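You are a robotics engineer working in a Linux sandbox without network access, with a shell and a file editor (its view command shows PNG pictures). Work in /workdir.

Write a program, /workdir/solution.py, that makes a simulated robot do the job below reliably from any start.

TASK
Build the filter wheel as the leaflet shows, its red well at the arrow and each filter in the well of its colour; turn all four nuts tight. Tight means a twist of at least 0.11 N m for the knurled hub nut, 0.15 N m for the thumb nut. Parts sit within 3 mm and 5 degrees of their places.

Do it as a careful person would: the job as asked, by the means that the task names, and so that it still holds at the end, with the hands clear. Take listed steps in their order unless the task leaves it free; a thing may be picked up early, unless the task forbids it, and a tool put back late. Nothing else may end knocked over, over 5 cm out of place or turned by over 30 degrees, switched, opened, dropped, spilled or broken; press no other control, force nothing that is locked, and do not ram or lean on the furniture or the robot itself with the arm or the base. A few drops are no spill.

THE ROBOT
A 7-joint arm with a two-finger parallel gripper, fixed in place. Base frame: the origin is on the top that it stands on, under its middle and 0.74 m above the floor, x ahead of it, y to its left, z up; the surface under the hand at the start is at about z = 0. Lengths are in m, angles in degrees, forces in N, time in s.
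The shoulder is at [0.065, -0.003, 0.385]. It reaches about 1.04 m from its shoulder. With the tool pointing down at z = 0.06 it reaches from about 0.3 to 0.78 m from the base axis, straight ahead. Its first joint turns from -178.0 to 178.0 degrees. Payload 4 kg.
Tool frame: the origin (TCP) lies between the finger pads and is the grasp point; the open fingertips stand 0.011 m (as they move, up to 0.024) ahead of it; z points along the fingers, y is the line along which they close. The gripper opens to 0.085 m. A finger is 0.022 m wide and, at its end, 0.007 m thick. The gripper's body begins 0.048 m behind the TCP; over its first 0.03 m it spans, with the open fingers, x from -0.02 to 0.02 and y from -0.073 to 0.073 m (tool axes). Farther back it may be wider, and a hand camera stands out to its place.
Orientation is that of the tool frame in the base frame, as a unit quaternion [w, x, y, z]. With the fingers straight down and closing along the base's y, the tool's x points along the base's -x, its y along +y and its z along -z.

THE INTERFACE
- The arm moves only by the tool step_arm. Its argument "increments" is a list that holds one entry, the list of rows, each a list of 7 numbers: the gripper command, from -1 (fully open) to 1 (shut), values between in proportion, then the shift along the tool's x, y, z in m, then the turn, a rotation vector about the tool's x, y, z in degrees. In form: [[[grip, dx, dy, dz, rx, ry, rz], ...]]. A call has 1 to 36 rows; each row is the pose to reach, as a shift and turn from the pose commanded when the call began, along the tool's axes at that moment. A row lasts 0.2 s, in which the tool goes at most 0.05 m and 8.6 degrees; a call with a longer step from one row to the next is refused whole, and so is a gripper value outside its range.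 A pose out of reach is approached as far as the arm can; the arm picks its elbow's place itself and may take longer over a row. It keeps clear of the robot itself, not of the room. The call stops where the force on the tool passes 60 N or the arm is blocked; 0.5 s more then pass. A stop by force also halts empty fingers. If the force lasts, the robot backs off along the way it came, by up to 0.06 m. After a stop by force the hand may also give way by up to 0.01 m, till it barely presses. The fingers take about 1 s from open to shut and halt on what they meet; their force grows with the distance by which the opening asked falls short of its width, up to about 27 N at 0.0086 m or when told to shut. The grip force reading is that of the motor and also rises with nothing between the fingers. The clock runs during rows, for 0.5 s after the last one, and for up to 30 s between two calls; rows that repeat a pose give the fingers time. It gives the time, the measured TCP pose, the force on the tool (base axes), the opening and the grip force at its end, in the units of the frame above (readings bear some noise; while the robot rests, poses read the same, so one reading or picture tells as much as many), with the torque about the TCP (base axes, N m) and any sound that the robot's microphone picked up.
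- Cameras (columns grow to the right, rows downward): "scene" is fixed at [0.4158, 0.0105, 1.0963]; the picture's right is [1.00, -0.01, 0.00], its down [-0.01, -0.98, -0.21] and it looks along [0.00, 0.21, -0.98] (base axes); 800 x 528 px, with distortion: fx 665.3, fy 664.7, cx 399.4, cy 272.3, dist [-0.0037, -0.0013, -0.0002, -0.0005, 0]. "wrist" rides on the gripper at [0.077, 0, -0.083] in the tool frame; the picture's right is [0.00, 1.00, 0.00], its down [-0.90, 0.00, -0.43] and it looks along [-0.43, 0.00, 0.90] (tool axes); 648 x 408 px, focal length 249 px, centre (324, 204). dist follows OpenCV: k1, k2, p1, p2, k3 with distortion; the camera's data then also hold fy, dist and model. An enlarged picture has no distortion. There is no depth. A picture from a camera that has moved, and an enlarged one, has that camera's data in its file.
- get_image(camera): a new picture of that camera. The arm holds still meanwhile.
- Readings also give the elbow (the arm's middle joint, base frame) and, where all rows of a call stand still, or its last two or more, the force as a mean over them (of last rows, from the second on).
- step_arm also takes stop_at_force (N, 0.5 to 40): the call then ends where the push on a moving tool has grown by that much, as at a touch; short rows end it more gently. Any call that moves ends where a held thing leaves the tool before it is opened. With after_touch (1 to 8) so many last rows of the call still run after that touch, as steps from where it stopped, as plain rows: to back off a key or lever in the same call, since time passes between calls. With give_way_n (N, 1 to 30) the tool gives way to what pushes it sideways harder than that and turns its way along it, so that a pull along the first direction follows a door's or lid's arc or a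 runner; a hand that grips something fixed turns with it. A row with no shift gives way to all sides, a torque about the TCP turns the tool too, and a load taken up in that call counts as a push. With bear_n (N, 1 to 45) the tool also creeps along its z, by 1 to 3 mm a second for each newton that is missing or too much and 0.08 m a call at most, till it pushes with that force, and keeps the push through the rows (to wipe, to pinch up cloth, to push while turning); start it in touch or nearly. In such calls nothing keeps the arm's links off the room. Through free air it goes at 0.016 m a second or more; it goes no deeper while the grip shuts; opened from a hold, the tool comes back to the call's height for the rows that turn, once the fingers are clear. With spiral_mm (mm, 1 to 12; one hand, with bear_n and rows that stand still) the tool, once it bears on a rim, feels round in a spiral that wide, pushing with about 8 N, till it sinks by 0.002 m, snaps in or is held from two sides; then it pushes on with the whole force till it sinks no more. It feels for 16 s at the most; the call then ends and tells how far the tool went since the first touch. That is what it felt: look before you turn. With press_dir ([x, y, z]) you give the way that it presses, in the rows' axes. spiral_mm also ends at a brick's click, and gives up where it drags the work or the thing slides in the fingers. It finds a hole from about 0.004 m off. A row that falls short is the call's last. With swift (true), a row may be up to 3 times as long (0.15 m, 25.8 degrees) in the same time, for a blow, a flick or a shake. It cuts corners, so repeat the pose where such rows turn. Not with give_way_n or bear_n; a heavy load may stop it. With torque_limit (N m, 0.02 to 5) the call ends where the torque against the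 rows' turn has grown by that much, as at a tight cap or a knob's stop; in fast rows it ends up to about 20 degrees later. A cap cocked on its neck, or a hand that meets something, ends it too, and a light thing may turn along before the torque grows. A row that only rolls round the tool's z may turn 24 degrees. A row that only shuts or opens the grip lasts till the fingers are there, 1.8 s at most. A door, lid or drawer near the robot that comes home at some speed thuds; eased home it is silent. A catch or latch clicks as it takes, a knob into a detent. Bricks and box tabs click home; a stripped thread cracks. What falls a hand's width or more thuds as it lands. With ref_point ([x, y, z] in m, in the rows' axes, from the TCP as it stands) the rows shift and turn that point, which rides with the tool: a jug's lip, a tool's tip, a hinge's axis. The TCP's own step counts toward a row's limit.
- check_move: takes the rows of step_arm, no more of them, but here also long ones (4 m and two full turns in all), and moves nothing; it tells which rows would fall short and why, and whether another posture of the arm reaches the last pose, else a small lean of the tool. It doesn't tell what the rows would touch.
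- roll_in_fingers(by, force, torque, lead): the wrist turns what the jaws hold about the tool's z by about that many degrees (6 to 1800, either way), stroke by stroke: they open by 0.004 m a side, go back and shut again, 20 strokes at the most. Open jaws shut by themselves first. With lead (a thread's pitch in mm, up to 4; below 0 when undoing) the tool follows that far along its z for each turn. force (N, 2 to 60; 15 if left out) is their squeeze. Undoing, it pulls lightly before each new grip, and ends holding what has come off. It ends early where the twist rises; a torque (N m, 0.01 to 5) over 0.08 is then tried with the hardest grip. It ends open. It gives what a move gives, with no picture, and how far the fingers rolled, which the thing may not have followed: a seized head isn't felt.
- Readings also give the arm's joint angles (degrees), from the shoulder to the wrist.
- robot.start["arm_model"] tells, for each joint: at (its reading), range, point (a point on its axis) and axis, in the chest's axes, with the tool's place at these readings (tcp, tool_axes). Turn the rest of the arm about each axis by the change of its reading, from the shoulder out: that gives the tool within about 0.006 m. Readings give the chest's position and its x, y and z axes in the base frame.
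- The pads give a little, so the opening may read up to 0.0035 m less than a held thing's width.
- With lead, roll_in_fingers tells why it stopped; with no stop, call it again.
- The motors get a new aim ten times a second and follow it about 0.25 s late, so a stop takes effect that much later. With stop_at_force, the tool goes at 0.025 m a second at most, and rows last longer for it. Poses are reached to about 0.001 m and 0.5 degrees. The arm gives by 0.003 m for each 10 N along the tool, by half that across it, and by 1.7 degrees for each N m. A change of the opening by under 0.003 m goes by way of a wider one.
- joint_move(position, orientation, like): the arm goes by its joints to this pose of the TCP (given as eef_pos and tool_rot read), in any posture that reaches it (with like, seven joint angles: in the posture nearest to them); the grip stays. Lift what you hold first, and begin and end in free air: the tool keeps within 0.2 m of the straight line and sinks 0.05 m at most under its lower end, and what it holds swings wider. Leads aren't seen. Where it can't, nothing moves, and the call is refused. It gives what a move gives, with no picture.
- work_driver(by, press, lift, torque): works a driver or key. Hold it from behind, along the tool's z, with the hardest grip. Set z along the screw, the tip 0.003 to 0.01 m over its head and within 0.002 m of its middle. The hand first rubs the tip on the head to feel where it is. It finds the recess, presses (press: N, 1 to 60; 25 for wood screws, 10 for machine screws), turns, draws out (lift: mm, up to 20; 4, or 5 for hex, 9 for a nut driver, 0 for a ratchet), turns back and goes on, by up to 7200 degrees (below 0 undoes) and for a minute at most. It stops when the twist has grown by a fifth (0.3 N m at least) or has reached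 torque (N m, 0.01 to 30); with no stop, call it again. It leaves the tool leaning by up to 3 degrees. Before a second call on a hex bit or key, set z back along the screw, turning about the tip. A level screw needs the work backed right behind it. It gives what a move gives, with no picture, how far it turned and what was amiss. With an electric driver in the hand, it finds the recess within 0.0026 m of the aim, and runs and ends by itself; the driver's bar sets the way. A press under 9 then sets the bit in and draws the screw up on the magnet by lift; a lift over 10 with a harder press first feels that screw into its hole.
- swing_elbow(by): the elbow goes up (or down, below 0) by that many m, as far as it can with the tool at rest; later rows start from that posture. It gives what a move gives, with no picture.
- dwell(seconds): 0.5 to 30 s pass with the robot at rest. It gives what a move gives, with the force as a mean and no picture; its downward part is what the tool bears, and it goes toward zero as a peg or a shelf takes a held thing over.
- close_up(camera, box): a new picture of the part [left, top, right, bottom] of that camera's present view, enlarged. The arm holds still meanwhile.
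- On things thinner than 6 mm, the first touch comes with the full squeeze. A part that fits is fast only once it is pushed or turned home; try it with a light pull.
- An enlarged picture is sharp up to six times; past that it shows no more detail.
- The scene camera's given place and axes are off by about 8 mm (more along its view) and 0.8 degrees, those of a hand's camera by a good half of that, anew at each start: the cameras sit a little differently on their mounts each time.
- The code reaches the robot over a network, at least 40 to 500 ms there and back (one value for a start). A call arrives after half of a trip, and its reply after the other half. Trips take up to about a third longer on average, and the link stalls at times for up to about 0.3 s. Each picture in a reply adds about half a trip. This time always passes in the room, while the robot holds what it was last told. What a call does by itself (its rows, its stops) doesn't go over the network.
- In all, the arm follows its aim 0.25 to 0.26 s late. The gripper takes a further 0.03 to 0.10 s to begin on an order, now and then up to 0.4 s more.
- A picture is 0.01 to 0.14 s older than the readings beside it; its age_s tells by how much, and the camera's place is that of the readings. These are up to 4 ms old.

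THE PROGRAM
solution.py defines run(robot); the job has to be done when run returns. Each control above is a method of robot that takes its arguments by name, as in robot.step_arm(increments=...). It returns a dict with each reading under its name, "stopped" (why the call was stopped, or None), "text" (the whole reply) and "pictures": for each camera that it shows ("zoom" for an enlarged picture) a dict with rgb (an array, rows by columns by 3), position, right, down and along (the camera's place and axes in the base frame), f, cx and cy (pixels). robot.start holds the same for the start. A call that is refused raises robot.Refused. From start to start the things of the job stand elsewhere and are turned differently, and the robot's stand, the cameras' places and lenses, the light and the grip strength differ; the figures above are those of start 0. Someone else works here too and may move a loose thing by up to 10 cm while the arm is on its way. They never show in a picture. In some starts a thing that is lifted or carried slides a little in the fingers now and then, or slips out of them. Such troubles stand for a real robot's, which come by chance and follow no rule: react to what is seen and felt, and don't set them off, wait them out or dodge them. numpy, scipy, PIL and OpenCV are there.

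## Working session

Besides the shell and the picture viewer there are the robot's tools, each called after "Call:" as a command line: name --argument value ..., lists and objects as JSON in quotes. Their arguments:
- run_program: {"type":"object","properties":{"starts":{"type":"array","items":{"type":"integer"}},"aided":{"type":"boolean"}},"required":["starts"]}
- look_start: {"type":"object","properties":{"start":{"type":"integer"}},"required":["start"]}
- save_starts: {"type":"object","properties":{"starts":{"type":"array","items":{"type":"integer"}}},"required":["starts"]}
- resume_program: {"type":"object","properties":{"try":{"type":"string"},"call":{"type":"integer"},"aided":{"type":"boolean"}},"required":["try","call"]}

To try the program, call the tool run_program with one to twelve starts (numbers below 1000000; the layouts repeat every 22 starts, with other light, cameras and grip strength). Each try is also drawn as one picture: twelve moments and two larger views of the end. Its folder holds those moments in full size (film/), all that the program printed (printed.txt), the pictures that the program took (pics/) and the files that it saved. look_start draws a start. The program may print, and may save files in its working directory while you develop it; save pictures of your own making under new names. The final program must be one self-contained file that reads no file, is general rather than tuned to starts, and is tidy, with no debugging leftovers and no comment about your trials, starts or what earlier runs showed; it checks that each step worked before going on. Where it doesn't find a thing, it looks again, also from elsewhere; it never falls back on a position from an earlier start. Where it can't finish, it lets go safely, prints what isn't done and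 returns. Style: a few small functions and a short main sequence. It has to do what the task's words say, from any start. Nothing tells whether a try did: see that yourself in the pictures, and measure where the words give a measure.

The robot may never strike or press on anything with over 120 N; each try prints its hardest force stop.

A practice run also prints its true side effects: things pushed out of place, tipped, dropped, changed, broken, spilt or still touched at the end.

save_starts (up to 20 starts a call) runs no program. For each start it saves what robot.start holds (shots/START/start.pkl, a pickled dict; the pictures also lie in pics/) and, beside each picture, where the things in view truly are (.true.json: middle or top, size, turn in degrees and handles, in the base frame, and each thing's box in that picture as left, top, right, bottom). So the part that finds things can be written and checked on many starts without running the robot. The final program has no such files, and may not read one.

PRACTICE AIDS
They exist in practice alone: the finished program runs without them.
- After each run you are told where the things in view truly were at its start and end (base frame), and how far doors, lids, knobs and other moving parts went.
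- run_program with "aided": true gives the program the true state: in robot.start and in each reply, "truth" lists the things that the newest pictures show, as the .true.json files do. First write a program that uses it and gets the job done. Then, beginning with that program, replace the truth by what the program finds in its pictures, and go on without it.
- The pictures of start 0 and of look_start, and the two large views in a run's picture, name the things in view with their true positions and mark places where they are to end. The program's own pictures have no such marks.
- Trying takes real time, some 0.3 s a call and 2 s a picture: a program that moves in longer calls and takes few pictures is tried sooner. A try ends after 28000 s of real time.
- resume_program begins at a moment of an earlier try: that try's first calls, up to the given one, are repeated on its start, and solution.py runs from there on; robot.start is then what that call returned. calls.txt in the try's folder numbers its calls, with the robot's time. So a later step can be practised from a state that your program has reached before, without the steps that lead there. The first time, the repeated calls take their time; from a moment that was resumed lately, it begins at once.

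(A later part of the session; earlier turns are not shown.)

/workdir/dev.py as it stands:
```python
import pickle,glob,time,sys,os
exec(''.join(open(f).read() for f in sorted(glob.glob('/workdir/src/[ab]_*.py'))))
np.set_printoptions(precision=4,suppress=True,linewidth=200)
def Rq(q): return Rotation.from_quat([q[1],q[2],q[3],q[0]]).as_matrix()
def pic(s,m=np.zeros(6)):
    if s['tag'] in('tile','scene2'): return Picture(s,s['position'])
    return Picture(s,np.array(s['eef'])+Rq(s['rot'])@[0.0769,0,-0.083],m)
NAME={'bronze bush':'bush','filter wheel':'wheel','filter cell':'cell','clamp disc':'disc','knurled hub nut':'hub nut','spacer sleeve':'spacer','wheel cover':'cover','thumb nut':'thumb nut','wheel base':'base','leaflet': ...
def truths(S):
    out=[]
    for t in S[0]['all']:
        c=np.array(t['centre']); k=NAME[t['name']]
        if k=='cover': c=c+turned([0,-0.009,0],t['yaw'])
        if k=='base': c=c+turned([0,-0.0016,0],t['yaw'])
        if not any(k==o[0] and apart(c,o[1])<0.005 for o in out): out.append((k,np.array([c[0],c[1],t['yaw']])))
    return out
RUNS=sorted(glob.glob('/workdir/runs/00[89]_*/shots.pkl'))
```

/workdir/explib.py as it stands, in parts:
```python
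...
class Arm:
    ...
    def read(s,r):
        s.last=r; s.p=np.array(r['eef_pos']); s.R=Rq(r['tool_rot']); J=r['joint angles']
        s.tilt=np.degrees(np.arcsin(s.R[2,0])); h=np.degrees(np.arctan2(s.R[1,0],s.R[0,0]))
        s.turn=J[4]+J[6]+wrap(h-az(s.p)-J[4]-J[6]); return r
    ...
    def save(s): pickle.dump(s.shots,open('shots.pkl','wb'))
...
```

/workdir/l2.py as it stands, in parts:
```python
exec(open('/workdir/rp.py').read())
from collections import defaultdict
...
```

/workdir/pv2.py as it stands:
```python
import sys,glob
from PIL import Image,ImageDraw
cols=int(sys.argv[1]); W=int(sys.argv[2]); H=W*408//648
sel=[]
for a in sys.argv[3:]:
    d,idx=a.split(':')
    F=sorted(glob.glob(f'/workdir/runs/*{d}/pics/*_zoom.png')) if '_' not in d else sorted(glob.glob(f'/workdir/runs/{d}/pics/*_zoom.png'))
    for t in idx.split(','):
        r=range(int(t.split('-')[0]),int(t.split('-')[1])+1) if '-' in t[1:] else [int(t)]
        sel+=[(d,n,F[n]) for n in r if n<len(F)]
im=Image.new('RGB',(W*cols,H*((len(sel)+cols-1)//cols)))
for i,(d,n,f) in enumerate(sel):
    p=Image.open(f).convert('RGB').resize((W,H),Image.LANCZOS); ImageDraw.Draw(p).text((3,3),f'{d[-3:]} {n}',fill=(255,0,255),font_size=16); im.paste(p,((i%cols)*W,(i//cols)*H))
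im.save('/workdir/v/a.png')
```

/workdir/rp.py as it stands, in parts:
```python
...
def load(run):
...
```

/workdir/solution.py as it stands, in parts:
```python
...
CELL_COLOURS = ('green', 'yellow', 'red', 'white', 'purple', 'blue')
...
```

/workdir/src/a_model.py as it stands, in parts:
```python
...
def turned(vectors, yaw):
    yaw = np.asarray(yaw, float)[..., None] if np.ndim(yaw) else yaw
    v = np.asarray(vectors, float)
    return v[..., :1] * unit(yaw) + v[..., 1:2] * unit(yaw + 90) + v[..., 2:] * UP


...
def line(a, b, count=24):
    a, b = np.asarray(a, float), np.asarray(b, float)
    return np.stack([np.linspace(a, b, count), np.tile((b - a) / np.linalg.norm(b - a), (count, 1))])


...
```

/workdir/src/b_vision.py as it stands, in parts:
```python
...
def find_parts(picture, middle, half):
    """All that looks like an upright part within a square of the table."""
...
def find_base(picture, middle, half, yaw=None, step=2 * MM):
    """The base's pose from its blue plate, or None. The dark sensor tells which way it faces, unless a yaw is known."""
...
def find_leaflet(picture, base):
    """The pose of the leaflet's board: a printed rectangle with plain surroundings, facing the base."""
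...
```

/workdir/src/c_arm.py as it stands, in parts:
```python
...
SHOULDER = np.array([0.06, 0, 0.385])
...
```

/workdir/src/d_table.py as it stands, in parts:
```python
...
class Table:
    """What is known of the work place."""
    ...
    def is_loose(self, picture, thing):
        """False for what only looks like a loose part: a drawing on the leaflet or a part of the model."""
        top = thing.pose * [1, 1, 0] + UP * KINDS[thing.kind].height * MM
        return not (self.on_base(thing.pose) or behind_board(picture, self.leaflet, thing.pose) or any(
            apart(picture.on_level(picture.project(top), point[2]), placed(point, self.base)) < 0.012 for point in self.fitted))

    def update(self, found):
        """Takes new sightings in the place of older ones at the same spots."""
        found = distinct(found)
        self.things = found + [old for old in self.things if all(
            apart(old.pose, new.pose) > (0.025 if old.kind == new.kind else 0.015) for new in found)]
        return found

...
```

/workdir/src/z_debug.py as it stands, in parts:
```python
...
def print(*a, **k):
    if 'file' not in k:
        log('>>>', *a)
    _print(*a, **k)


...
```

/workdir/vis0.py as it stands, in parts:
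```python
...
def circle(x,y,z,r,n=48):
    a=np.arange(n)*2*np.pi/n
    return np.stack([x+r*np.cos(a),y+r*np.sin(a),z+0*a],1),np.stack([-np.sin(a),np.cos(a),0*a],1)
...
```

```bash
cd /workdir && cat > l3.py <<'E'
exec(open('/workdir/rp.py').read())
import matplotlib; matplotlib.use('Agg')
E
python3 - <<'E'
exec(open('/workdir/rp.py').read())
im=np.full((900,1400,3),255,np.uint8)
def px(v): return (int(700+v[0]*1000),int(500-v[1]*1000))
for k in range(-7,8):
    cv2.line(im,px((k/10,-1)),px((k/10,1)),(225,225,225)); cv2.line(im,px((-1,k/10)),px((1,k/10)),(225,225,225))
for f in RUNS:
    S=pickle.load(open(f,'rb'))
    allt=S[0]['all']; b=[t for t in allt if t['name']=='wheel base'][0]
    L=lambda c: turned((np.array(c)-b['centre'])*[1,1,0],-b['yaw'])
    for t in allt:
        col={'magnifying glass':(255,0,0),'leaflet':(0,160,0)}.get(t['name'],(0,0,255))
        cv2.circle(im,px(L(t['centre'])),4,col,-1)
    cv2.circle(im,px(L([0.06,0,0])),8,(0,0,0),-1); cv2.putText(im,f.split('start')[1][:2],px(L([0.07,0,0])),0,0.5,(0,0,0))
    print(f.split('/')[-2],b['centre'],b['yaw'],[ (t['name'],t['yaw']) for t in allt if t['name']=='leaflet'][:1])
Image.fromarray(im).save('v/b.png')
E
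python3 pv2.py 3 530 start102:0 start103:0 start104:0 start105:0 start106:0 start107:0 start109:0 start111:0 start112:0
```

```text
008_start44 [0.351, 0.292, 0.035] 0.0 []
008_start45 [0.493, -0.075, 0.035] -46.0 []
008_start46 [0.449, 0.003, 0.035] -46.0 []
008_start47 [0.425, 0.283, 0.035] 91.0 []
009_start48 [0.45, 0.291, 0.035] 0.0 [('leaflet', -2.0)]
009_start49 [0.31, 0.29, 0.035] 5.0 []
009_start50 [0.378, 0.247, 0.035] 0.0 []
009_start51 [0.446, 0.274, 0.035] 88.0 [('leaflet', 0.0)]
009_start53 [0.415, 0.232, 0.035] 1.0 []
009_start55 [0.48, -0.072, 0.035] -44.0 []
009_start56 [0.385, 0.296, 0.035] -1.0 []
009_start57 [0.4, 0.301, 0.035] 1.0 []
009_start59 [0.421, 0.007, 0.035] -41.0 []
009_start62 [0.435, -0.009, 0.035] -42.0 []
009_start63 [0.387, 0.316, 0.035] 0.0 []
009_start64 [0.45, 0.291, 0.035] 0.0 []
```

View /workdir/v/b.png

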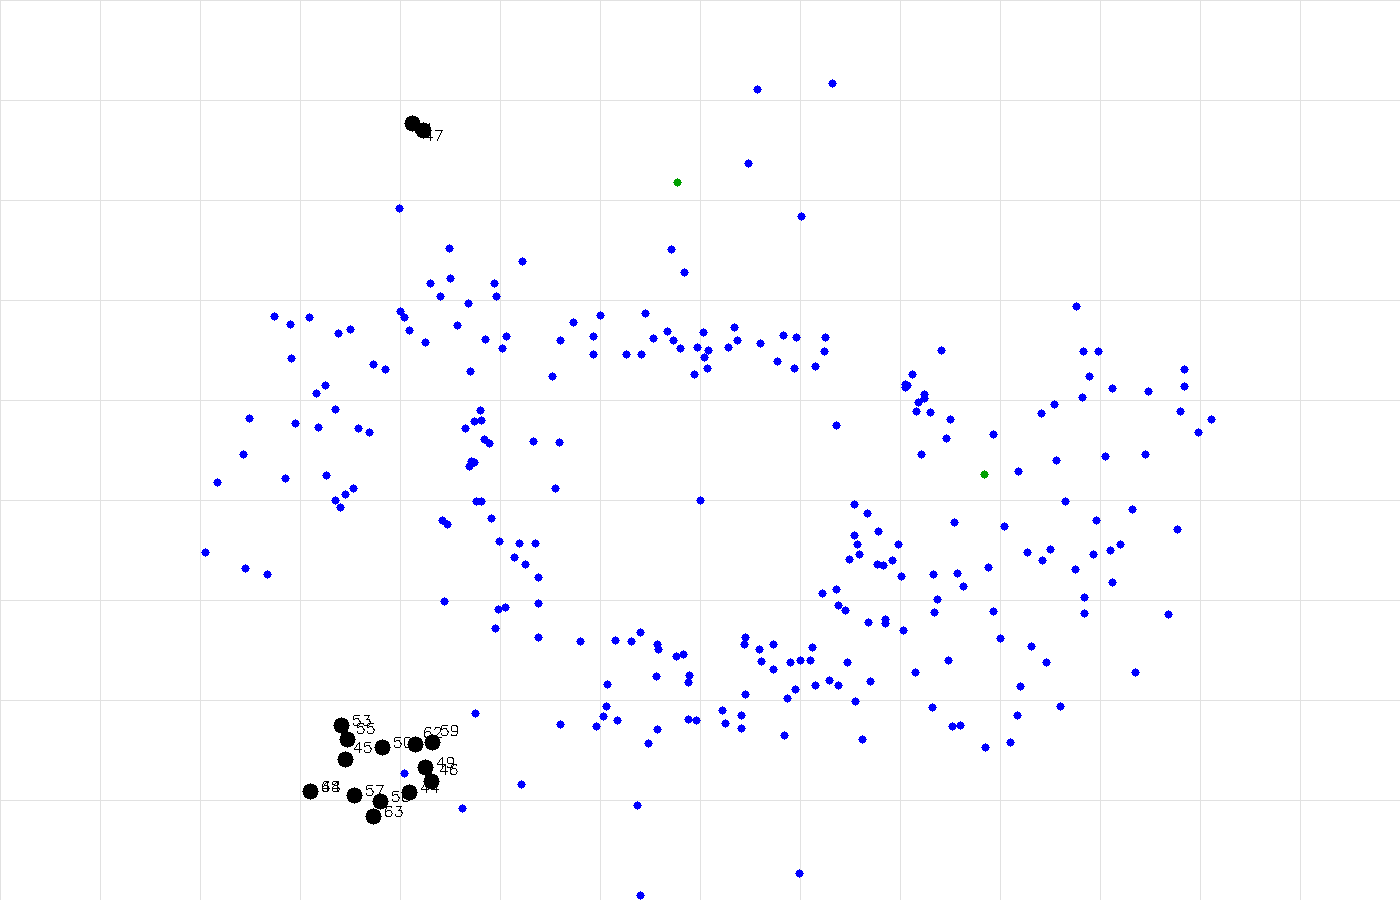

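View /workdir/v/a.png

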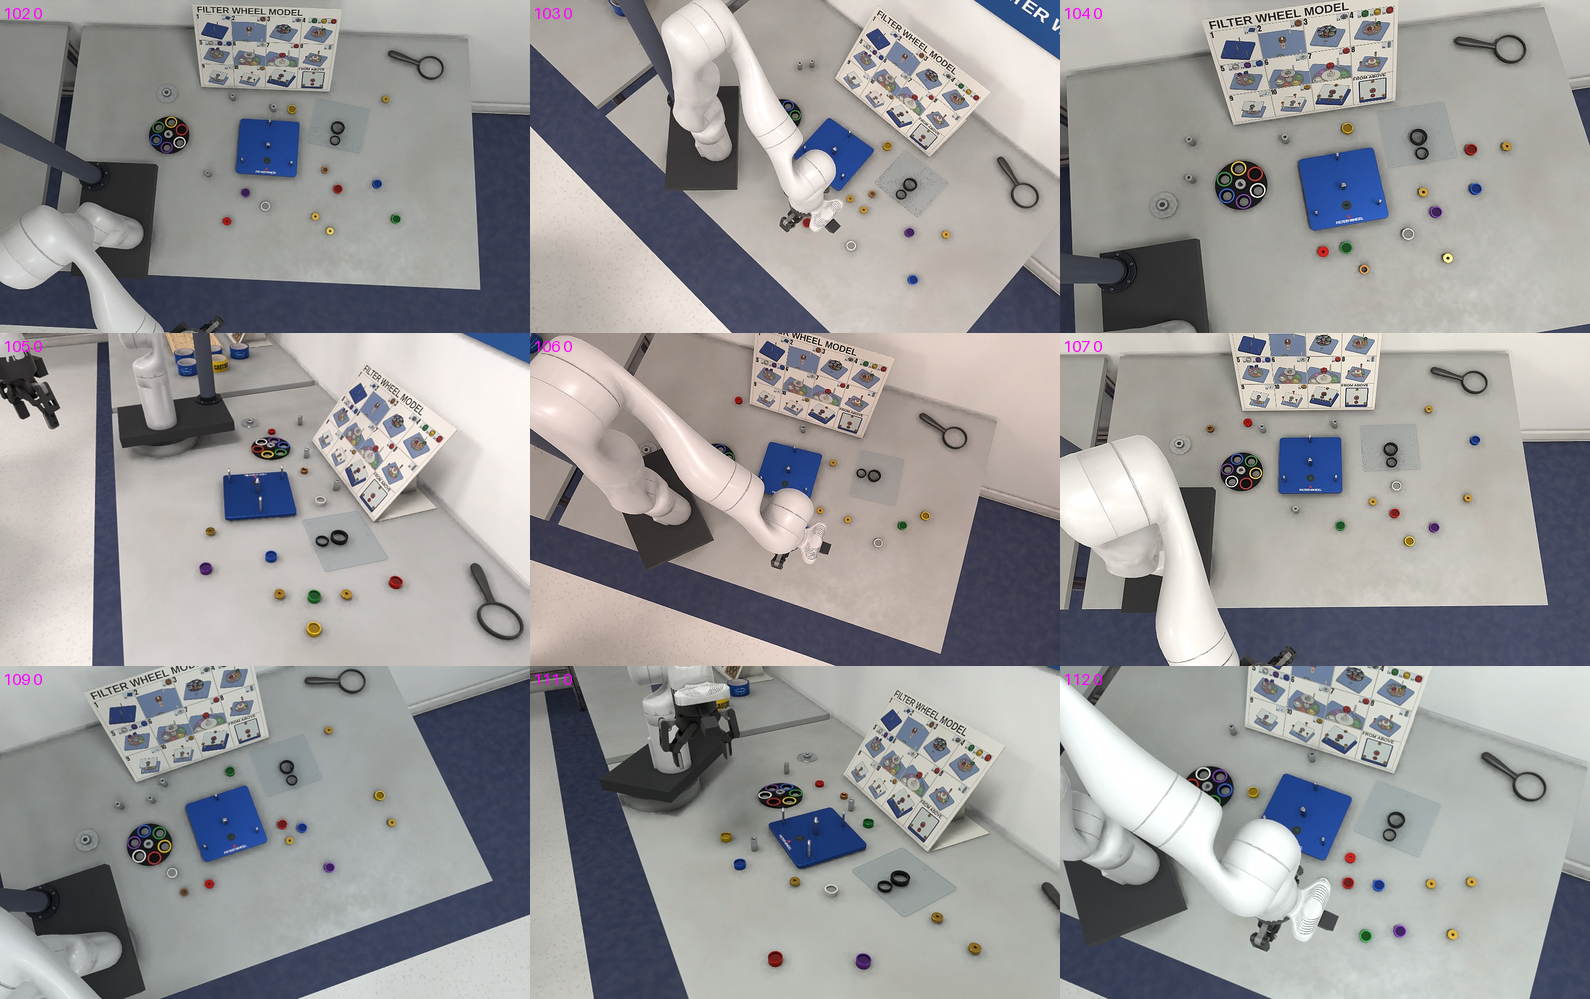

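```bash
cd /workdir && grep -B14 -A14 "315/106] >>>" runs/016_start104/log.txt | cut -c1-170; grep -B4 -A22 "177/67] >>>" runs/016_start105/log.txt | cut -c1-150; for s in 102 108 109 114; do grep -B6 "cell: it slid" runs/016_start$s/log.txt | grep "sight\|>>>" | cut -c1-120; done; grep -h "spiral" runs/016*/log.txt | grep -v STOP | cut -c1-110 | sed 's/^\[[0-9/]*\]//' | sort | uniq -c
```

```text
[292/99]   TORQUE 0.16 None
[295/100]   sight hub nut [ 1.002 -0.358  0.     0.   ] 0.5056
[295/100] DONE hub nut 578.9 real 1029 cpu 90
[299/102]   sight spacer [-0.126  0.386  0.     0.   ] 0.7131
[299/102] located spacer white [0.398 0.296 0.   ] [102.705 379.093   0.   ] 0.5877
[302/103]   sight spacer [0.367 0.016 0.    0.   ] 0.9091
[304/103] picked [ 0.381 83.573  0.046  0.     0.   ] err [0.195 0.607 0.492] width 0.016
[305/104]   sight spacer [ 0.545 -0.364  0.     0.   ] 0.9307
[308/105]   base [ 0.249 -0.679 -0.003] [43. 60.]
[310/106]   sight spacer [ 0.251 -0.384  0.     0.   ] 1.0303
[311/106]   over [-0.632 -1.098] -0.0418
[312/106]   touch True 50.4992 [-0.2, -0.7, 0.2]
[313/106]   spiral None
[314/106]   touch False -1.4022 [0.7, -4.8, 11.8]
[315/106] >>> spacer: a move ended short (None) 626.1 [0.461 0.371 0.134] 0.0147
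[321/108] set down [ 0.571 50.786  0.048  0.     0.   ] True [ 0.419  0.441 -0.001]
[327/110]   sight spacer [-0.298 -0.039  0.     0.   ] 0.5814
[327/110] located spacer white [5.998 4.526 0.   ] [113.105 480.691   0.   ] 0.514
[330/111]   sight spacer [-0.362  0.605  0.     0.   ] 0.9148
[332/111] picked [ 0.484 83.696  0.046  0.     0.   ] err [0.095 0.209 0.092] width 0.0146
[333/112]   sight spacer [ 0.015 -0.328  0.     0.   ] 0.7949
[336/113]   base [-1.183 -0.846  0.643] [43. 60.]
[338/114]   sight spacer [-0.3  -0.27  0.    0.  ] 0.9421
[339/114]   over [ 1.019 -0.716] -0.1186
[342/114]   touch True 0.0995 [-0.4, 1.0, 0.1]
[345/115]   sight spacer [ 0.067 -0.329  0.     0.   ] 0.754
[345/115] DONE spacer 669.9 real 1196 cpu 101
[349/117]   sight spacer [-0.368  0.036  0.     0.   ] 0.9372
[349/117] located spacer white [0.227 0.291 0.   ] [345.99  447.378   0.   ] 0.5696
[168/64] set down [ 0.565 30.929  0.03   0.    20.   ] True [0.549 0.294 0.005]
[174/66]   sight cell [ 0.768 -0.441  0.     0.   ] 0.3941
[174/66] located cell red [-0.191  0.979  0.464] [549.42  292.798   0.   ] 0.7801
[177/67]   sight cell [-3.257  1.252  0.     0.   ] 0.3305
[177/67] >>> red cell: it is no longer where it was seen 276.7 [0.549 0.293 0.049] 0.0384
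[185/71]   sight cell [0.397 0.557 0.    0.   ] 0.4225
[185/71] located cell red [ 0.579 -0.682  0.   ] [548.84 293.48   0.  ] 0.7736
[188/72]   sight cell [-2.934  0.332  0.     0.   ] 0.326
[188/72] >>> red cell: it is no longer where it was seen 287.9 [0.549 0.293 0.048] 0.0377
[196/76]   sight cell [ 0.371 -0.212  0.     0.   ] 0.4078
[196/76] located cell red [ 0.099 -0.01   0.   ] [548.742 293.491   0.   ] 0.7545
[199/77]   sight cell [-1.988 -0.432  0.     0.   ] 0.3301
[202/77] picked [ 0.57  30.985  0.032  0.     0.   ] err [-1.042 -0.291 -0.341] width 0.0278
[203/78]   sight cell [-1.994  0.301  0.     0.   ] 0.3717
[206/79]   base [ 0.018 -0.39   0.059] [37.552 62.448]
[206/79]   wheel 1.25 0.9029
[208/80]   sight cell [-1.864  0.165  0.     0.   ] 0.3835
[209/80]   over [ 0.036 -0.028] 0.0111
[210/80]   touch False -0.7001 [-1.1, 1.1, 0.7]
[213/81]   sight cell [ 0.051 -1.076  0.     0.   ] 0.801
[213/81] DONE red cell 313.6 real 705 cpu 101
[217/83]   sight cell [0.58  0.403 0.    0.   ] 0.6996
[217/83] located cell white [-0.167 -0.686  0.   ] [467.481 366.166   0.   ] 0.8217
[220/84]   sight cell [-0.098 -0.241  0.     0.   ] 0.5333
[222/84] picked [ 0.548 41.943  0.032  0.     0.   ] err [-0.081  0.134 -0.441] width 0.0281
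[223/85]   sight cell [-0.144 -0.439  0.     0.   ] 0.4912
[226/86]   base [-0.25   0.073 -0.054] [54.468 43.532]
[129/49]   sight cell [-0.118 -0.137  0.     0.   ] 1.0293
[132/50]   sight cell [-0.08   0.265  0.     0.   ] 0.8457
[137/52]   sight cell [1.572 0.12  0.    0.   ] 0.6257
[137/52] >>> yellow cell: it slid in the fingers 230.9 [0.487 0.284 0.119] 0.0274
[138/53]   sight cell [-0.062 -0.339  0.     0.   ] 0.4827
[141/54]   sight cell [-0.568 -0.375  0.     0.   ] 0.3349
[146/56]   sight cell [ 2.474 -0.639  0.     0.   ] 0.388
[146/56] >>> white cell: it slid in the fingers 223.1 [0.41  0.268 0.119] 0.0277
[208/76]   sight cell [ 0.078 -0.202  0.     0.   ] 0.6531
[211/77]   sight cell [-0.201 -0.516  0.     0.   ] 0.5507
[216/79]   sight cell [ 1.918 -0.54   0.     0.   ] 0.3669
[216/79] >>> white cell: it slid in the fingers 350.7 [0.412 0.218 0.12 ] 0.0273
[137/53]   sight cell [ 0.061 -0.177  0.     0.   ] 0.6302
[140/54]   sight cell [0.163 0.027 0.    0.   ] 0.5409
[145/56]   sight cell [ 1.913 -0.303  0.     0.   ] 0.4199
[145/56] >>> white cell: it slid in the fingers 226.9 [0.413 0.268 0.121] 0.0273
      4    spiral None
      6    spiral stopped in row 3: it sank and bears again, or is held from two sides; the commanded pose is
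      2    spiral stopped in row 3: it sank and bears again, or is held from two sides; the commanded pose is 
      1    spiral stopped in row 3: it sank and bears again, or is held from two sides; the commanded pose is n
```

```bash
cd /workdir && python3 pv2.py 4 400 start102:50,52 start108:54,56 start109:77,79 start114:54,56 start105:65,66,67,78
```

```text
(no output)
```

View /workdir/v/a.png

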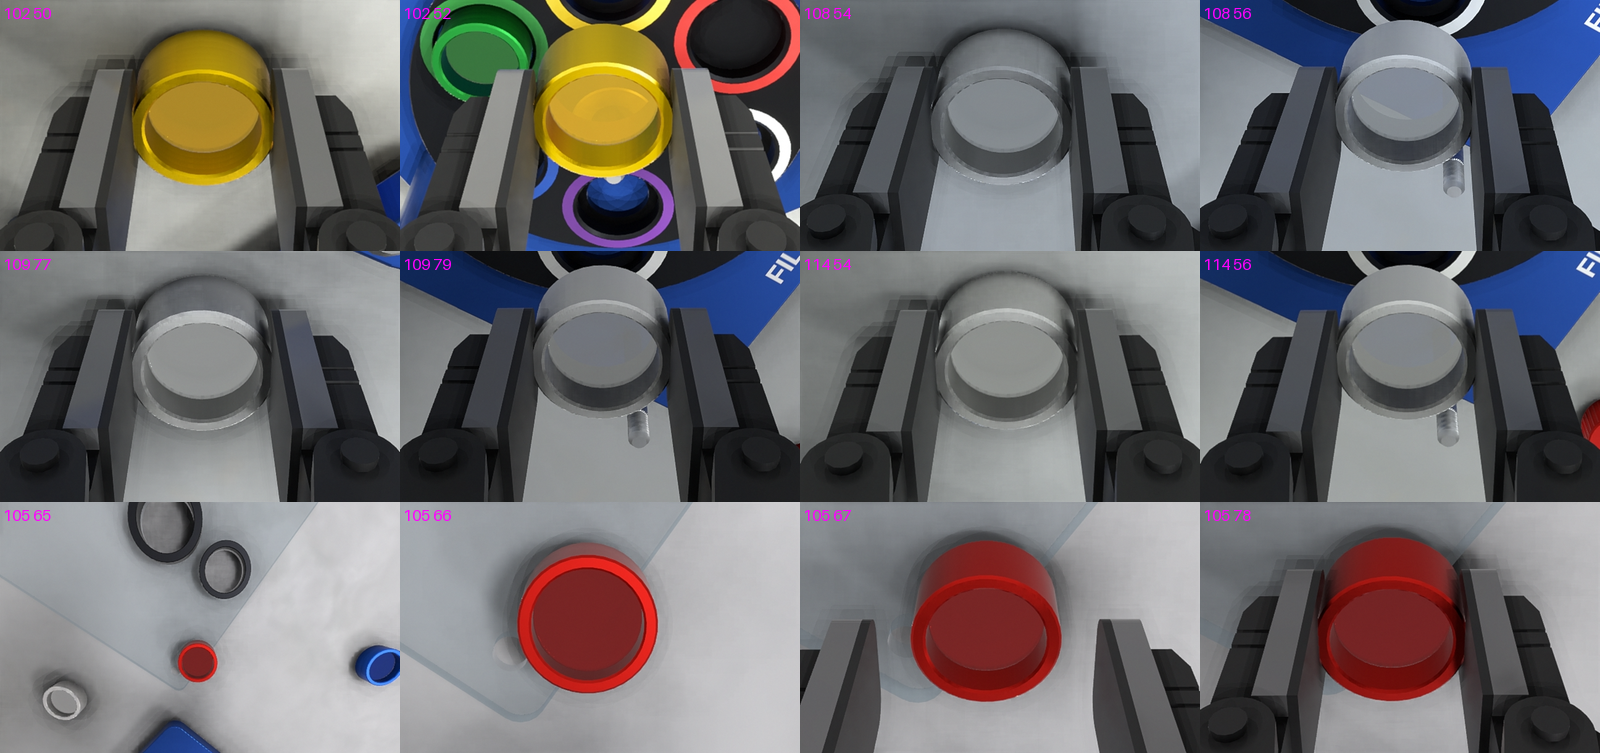

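```bash
cd /workdir && cat > s1.py <<'E'
exec(open('/workdir/rp.py').read())
exec(open('/workdir/src/c_arm.py').read()); exec(open('/workdir/src/d_table.py').read())
from collections import Counter
def log(*a): pass
want=Counter({'bush':1,'wheel':1,'disc':1,'hub nut':1,'spacer':3,'cover':1,'thumb nut':3,**{c:1 for c in CELL_COLOURS}})
for run in sys.argv[1:]:
    P=load(run)
    ov=P(0); rough=find_base(ov,SHOULDER+[0.3,0.1,0],0.7); k=0
    while rough is None or find_leaflet(ov,rough)[1]<0.5:
        k+=1; ov=P(k); rough=find_base(ov,SHOULDER+[0.3,0.1,0],0.7)
    T=Table(); T.base=rough; T.leaflet=find_leaflet(ov,rough)[0]
    found=[t for i in range(k+1,k+10) for t in find_parts(P(i),rough,0.68) if T.is_loose(P(i),t)]
    T.update(found)
    got=Counter(t.colour if t.kind=='cell' else t.kind for t in T.things)
    print(run,k,rough,'missing',dict(want-got),'extra',dict(got-want),[(t.kind,t.colour,t.pose.round(2).tolist(),round(t.score,2)) for t in T.things if t.score<0.5 or t.kind=='cover'],flush=True)
E
(python3 s1.py 016_start10{2,3,4,5,6,7} > s1a.txt & python3 s1.py 016_start1{08,09,11,12,13,14} > s1b.txt; wait); cat s1a.txt s1b.txt; grep "located cover" runs/016*/log.txt | cut -c1-140
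```

```text
016_start102 0 [0.465  0.2974 0.    ] missing {} extra {} [('cover', 'black', [0.68, 0.38, -10.0], 0.67)]
016_start103 0 [  0.418    0.0037 -40.3141] missing {'wheel': 1, 'disc': 1, 'hub nut': 1, 'spacer': 1, 'green': 1} extra {} [('cover', 'black', [0.65, -0.1, -42.0], 0.78)]
016_start104 0 [0.471  0.2904 0.    ] missing {} extra {} [('cover', 'black', [0.68, 0.39, -1.0], 0.7)]
016_start105 0 [   0.384     0.2546 -102.9946] missing {} extra {} [('cover', 'black', [0.61, 0.39, -5.0], 0.67), ('spacer', 'white', [0.03, 0.54, 0.0], 0.45), ('spacer', 'white', [0.24, 0.47, 0.0], 0.43)]
016_start106 0 [  0.4348  -0.017  -42.1376] missing {'bush': 1, 'wheel': 1, 'spacer': 2, 'red': 1, 'purple': 1} extra {} [('cover', 'black', [0.69, -0.16, -131.0], 0.72), ('cell', 'blue', [0.27, 0.17, 0.0], 0.33)]
016_start107 0 [0.3852 0.3194 0.8185] missing {} extra {} [('cover', 'black', [0.63, 0.38, 1.0], 0.71)]
016_start108 0 [0.444  0.2914 0.    ] missing {} extra {'spacer': 1} [('cover', 'black', [0.65, 0.4, 4.0], 0.81), ('spacer', 'white', [-0.12, 0.14, -0.0], 0.34)]
016_start109 0 [ 0.4561  0.2347 -0.7252] missing {} extra {'spacer': 1} [('cover', 'black', [0.68, 0.34, -1.0], 0.76), ('spacer', 'white', [-0.07, 0.23, -0.0], 0.41)]
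016_start111 0 [  0.4848  -0.0975 -46.0416] missing {} extra {'cover': 1} [('cover', 'black', [0.71, -0.18, -38.0], 0.69), ('cell', 'green', [0.59, 0.01, 0.0], 0.46), ('cover', 'black', [0.68, -0.23, 139.0], 0.37)]
016_start112 0 [  0.4229  -0.0291 -45.    ] missing {'bush': 1, 'wheel': 1, 'white': 1} extra {'cover': 1, 'disc': 1} [('cover', 'black', [0.63, -0.13, -47.0], 0.76), ('cover', 'black', [0.24, 0.14, 57.0], 0.45), ('disc', 'white', [0.27, 0.15, 0.0], 0.42), ('disc', 'white', [0.23, 0.18, 0.0], 0.36), ('spacer', 'white', [0.21, -0.28, 0.0], 0.36)]
016_start113 0 [ 0.4025  0.2707 91.273 ] missing {} extra {} [('cover', 'black', [0.84, 0.38, 163.0], 0.77)]
016_start114 0 [0.467  0.2834 0.    ] missing {} extra {'spacer': 1} [('cover', 'black', [0.68, 0.37, -9.0], 0.81), ('spacer', 'white', [-0.1, 0.14, -0.0], 0.34)]
runs/016_start102/log.txt:[397/132] located cover black [1.002 4.445 0.179] [667.06  383.66  -10.179] 0.679
runs/016_start103/log.txt:[436/165] located cover black [-2.141  3.238  0.74 ] [ 655.372 -105.507  -42.74 ] 0.6129
runs/016_start104/log.txt:[393/131] located cover black [ 0.558 -2.845 -1.049] [675.571 400.071   0.049] 0.6397
runs/016_start104/log.txt:[409/135] located cover black [ 0.397 -0.402  0.051] [532.429  85.006 -82.575] 0.8024
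runs/016_start105/log.txt:[426/153] located cover black [ 3.744 -3.282 -2.375] [610.891 352.556  -3.625] 0.7043
runs/016_start106/log.txt:[392/135] located cover black [-4.523 -1.215 -1.211] [ 688.393 -149.541 -129.789] 0.71
runs/016_start107/log.txt:[342/115] located cover black [ 0.702  3.996 -0.917] [633.6   367.69    1.917] 0.7637
runs/016_start108/log.txt:[384/128] located cover black [0.72  2.266 0.301] [654.816 395.056   3.699] 0.6783
runs/016_start109/log.txt:[411/140] located cover black [-0.516 -3.031 -1.153] [675.25  350.375   0.153] 0.7607
runs/016_start111/log.txt:[345/115] located cover black [-3.124  7.627  0.425] [ 718.134 -170.806  -38.425] 0.8504
runs/016_start113/log.txt:[327/112] located cover black [-0.452 -0.87   0.303] [862.12  395.266 162.697] 0.7926
runs/016_start113/log.txt:[343/116] located cover black [0.968 0.178 0.912] [656.096 347.115 175.862] 0.6592
runs/016_start114/log.txt:[376/128] located cover black [-3.838 -0.725 -0.672] [666.353 379.115  -8.328] 0.7311
```

```bash
cd /workdir && grep "calib\|located\|SEARCH\|NOT THERE" runs/016_start105/log.txt | head -32 | cut -c1-150; grep "calib\|located\|SEARCH\|NOT THERE" runs/016_start111/log.txt | head -12 | cut -c1-150; cat runs/016_start105/pics/*zoom.json | head -c 600
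```

```text
[22/14] calibration [ 0.869  0.134 -2.897  0.528 10.987 -3.07 ] [   0.387    0.211 -101.262] -0.0011 0.9437 5
[26/16] located bush orange [-4.202  6.561  0.   ] [317.837 378.714   0.   ] 0.8928
[49/23] located wheel black [-12.159  10.501  -2.232] [164.897 322.762  -2.268] 0.8151
[71/30] located cell green [ 1.772 -8.573  0.   ] [753.376 225.045   0.   ] 0.8832
[88/34] located cell green [0.071 0.205 5.384] [556.29 211.84   0.  ] 0.8597
[104/39] SEARCH [0.402 0.169 0.   ]
[107/40] SEARCH None
[121/51] located cell yellow [  2.48  -12.273   0.   ] [825.668 194.745   0.   ] 0.7391
[137/55] located cell yellow [0.2   0.849 9.678] [580.318 234.971   0.   ] 0.8684
[157/62] located cell red [ 6.874 -6.593  0.   ] [772.721 411.899   0.   ] 0.7784
[174/66] located cell red [-0.191  0.979  0.464] [549.42  292.798   0.   ] 0.7801
[185/71] located cell red [ 0.579 -0.682  0.   ] [548.84 293.48   0.  ] 0.7736
[196/76] located cell red [ 0.099 -0.01   0.   ] [548.742 293.491   0.   ] 0.7545
[217/83] located cell white [-0.167 -0.686  0.   ] [467.481 366.166   0.   ] 0.8217
[243/92] located cell purple [-4.874 -6.857  0.   ] [607.022  19.329   0.   ] 0.9008
[264/99] located cell blue [-0.583  0.052  0.   ] [617.898 173.428   0.   ] 0.885
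[296/108] located disc white [-18.897  15.535  -0.   ] [-22.304 305.728   0.   ] 0.6664
[318/115] located hub nut red [0.682 0.028 0.   ] [ 68.996 357.93    0.   ] 0.8279
[344/122] located spacer white [ 0.746 -1.004  0.   ] [424.569 433.484   0.   ] 0.6166
[367/129] located spacer white [-11.571  16.529   0.   ] [ 43.37  472.734   0.   ] 0.7949
[390/136] located spacer white [-5.669  8.134  0.   ] [245.468 415.129   0.   ] 0.6519
[409/141] SEARCH [0.319 0.15  0.   ]
[412/142] SEARCH None
[426/153] located cover black [ 3.744 -3.282 -2.375] [610.891 352.556  -3.625] 0.7043
[448/160] located thumb nut yellow [ 3.976 -8.22   0.   ] [769.618 293.526   0.   ] 0.8403
[465/165] NOT THERE Thing(kind='thumb nut', pose=array([0.769, 0.292, 0.   ]), colour='yellow', score=0.8402538299560547)
[469/167] located thumb nut yellow [ 0.008 -7.942  0.   ] [725.14  156.414   0.   ] 0.8262
[485/172] NOT THERE Thing(kind='thumb nut', pose=array([ 0.725,  0.158, -0.114]), colour='yellow', score=0.8262442350387573)
[489/174] located thumb nut yellow [0.788 0.286 0.   ] [666.233 107.205   0.   ] 0.8257
[505/179] NOT THERE Thing(kind='thumb nut', pose=array([0.654, 0.113, 0.571]), colour='yellow', score=0.8257479071617126)
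[509/181] located thumb nut yellow [-6.603 -3.84   0.   ] [491.238  54.114   0.   ] 0.827
[532/186] SEARCH [0.462 0.196 0.   ]
[21/14] calibration [ 0.343  3.606 -3.805 -5.559 -6.038  8.064] [  0.492  -0.076 -46.25 ] 0.0011 0.9052 5
[25/16] located bush orange [-4.893  6.865  0.   ] [510.334 136.705   0.   ] 0.9049
[48/23] located wheel black [-3.31   4.196  1.136] [336.751  84.375  -4.636] 0.8685
[70/30] located cell green [-3.704  7.607  0.   ] [605.145  22.964   0.   ] 0.8191
[90/37] located cell yellow [-0.018  1.475  0.   ] [ 279.459 -150.905    0.   ] 0.8777
[111/44] located cell red [1.553 5.496 0.   ] [ 534.    -466.766    0.   ] 0.7975
[132/51] located cell white [-1.189  6.817  0.   ] [ 582.63  -256.247    0.   ] 0.7798
[158/60] located cell purple [-0.111  8.056  0.   ] [ 689.664 -419.326    0.   ] 0.7864
[175/64] located cell purple [-0.04   0.422  0.461] [ 538.358 -310.861    0.   ] 0.8778
[196/71] located cell blue [0.888 3.051 0.   ] [ 356.552 -237.481    0.   ] 0.836
[227/80] located disc white [-6.801  4.45   0.   ] [335.617 341.422   0.   ] 0.6593
[250/87] located hub nut red [-0.133  0.588  0.   ] [424.971 179.982   0.   ] 0.7969
{"position": [1.1561, -0.0056, 0.7129], "right": [0.3254, 0.9456, 0.0], "down": [0.6361, -0.2189, -0.7399], "along": [-0.6997, 0.2408, -0.6727], "f": 572.6, "cx": 398.9, "cy": 270.5, "age_s": 0.08}{"position": [1.1561, -0.0056, 0.7129], "right": [0.3254, 0.9456, 0.0], "down": [0.6361, -0.2189, -0.7399], "along": [-0.6997, 0.2408, -0.6727], "f": 1528.3, "cx": 1059.3, "cy": 721.0, "age_s": 0.093}{"position": [1.1561, -0.0056, 0.7129], "right": [0.3254, 0.9456, 0.0], "down": [0.6361, -0.2189, -0.7399], "along": [-0.6997, 0.2408, -0.6727], "f": 1530.3, "cx": 398.1, "cy": 721.3, "age_s": 0.094}{"po
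```

```bash
cd /workdir && python3 - <<'E'
import pickle
s=pickle.load(open('shots/0/start.pkl','rb'))
m=s['arm_model']
import json; print(json.dumps(m)[:1800])
E
```

```text
{"at": [62.24, 36.16, -6.39, 84.76, 4.38, 59.32, 110.34], "range": [[-175.0, 175.0], [-126.0, 126.0], [-175.0, 175.0], [2.0, 145.0], [-175.0, 175.0], [-117.0, 117.0], [-175.0, 175.0]], "point": [[0.06, 0.0, -0.1283], [0.0648, -0.0025, 0.0], [0.1282, 0.1044, 0.1699], [0.1802, 0.2166, 0.3402], [0.2367, 0.3872, 0.2343], [0.2682, 0.4726, 0.1802], [0.268, 0.4727, 0.0128]], "axis": [[0.0, 0.0, 1.0], [-0.8849, 0.4658, 0.0], [-0.2748, -0.5221, -0.8074], [-0.9212, 0.3834, 0.0656], [-0.2993, -0.8064, 0.5101], [-0.9375, 0.3479, 0.0], [-0.0001, -0.0001, 1.0]], "slides": [false, false, false, false, false, false, false], "tcp": [0.2681, 0.4727, -0.1293], "tool_axes": [[-1.0, 0.0004, -0.0001], [0.0003, 1.0, 0.0001], [0.0001, 0.0001, -1.0]]}
```

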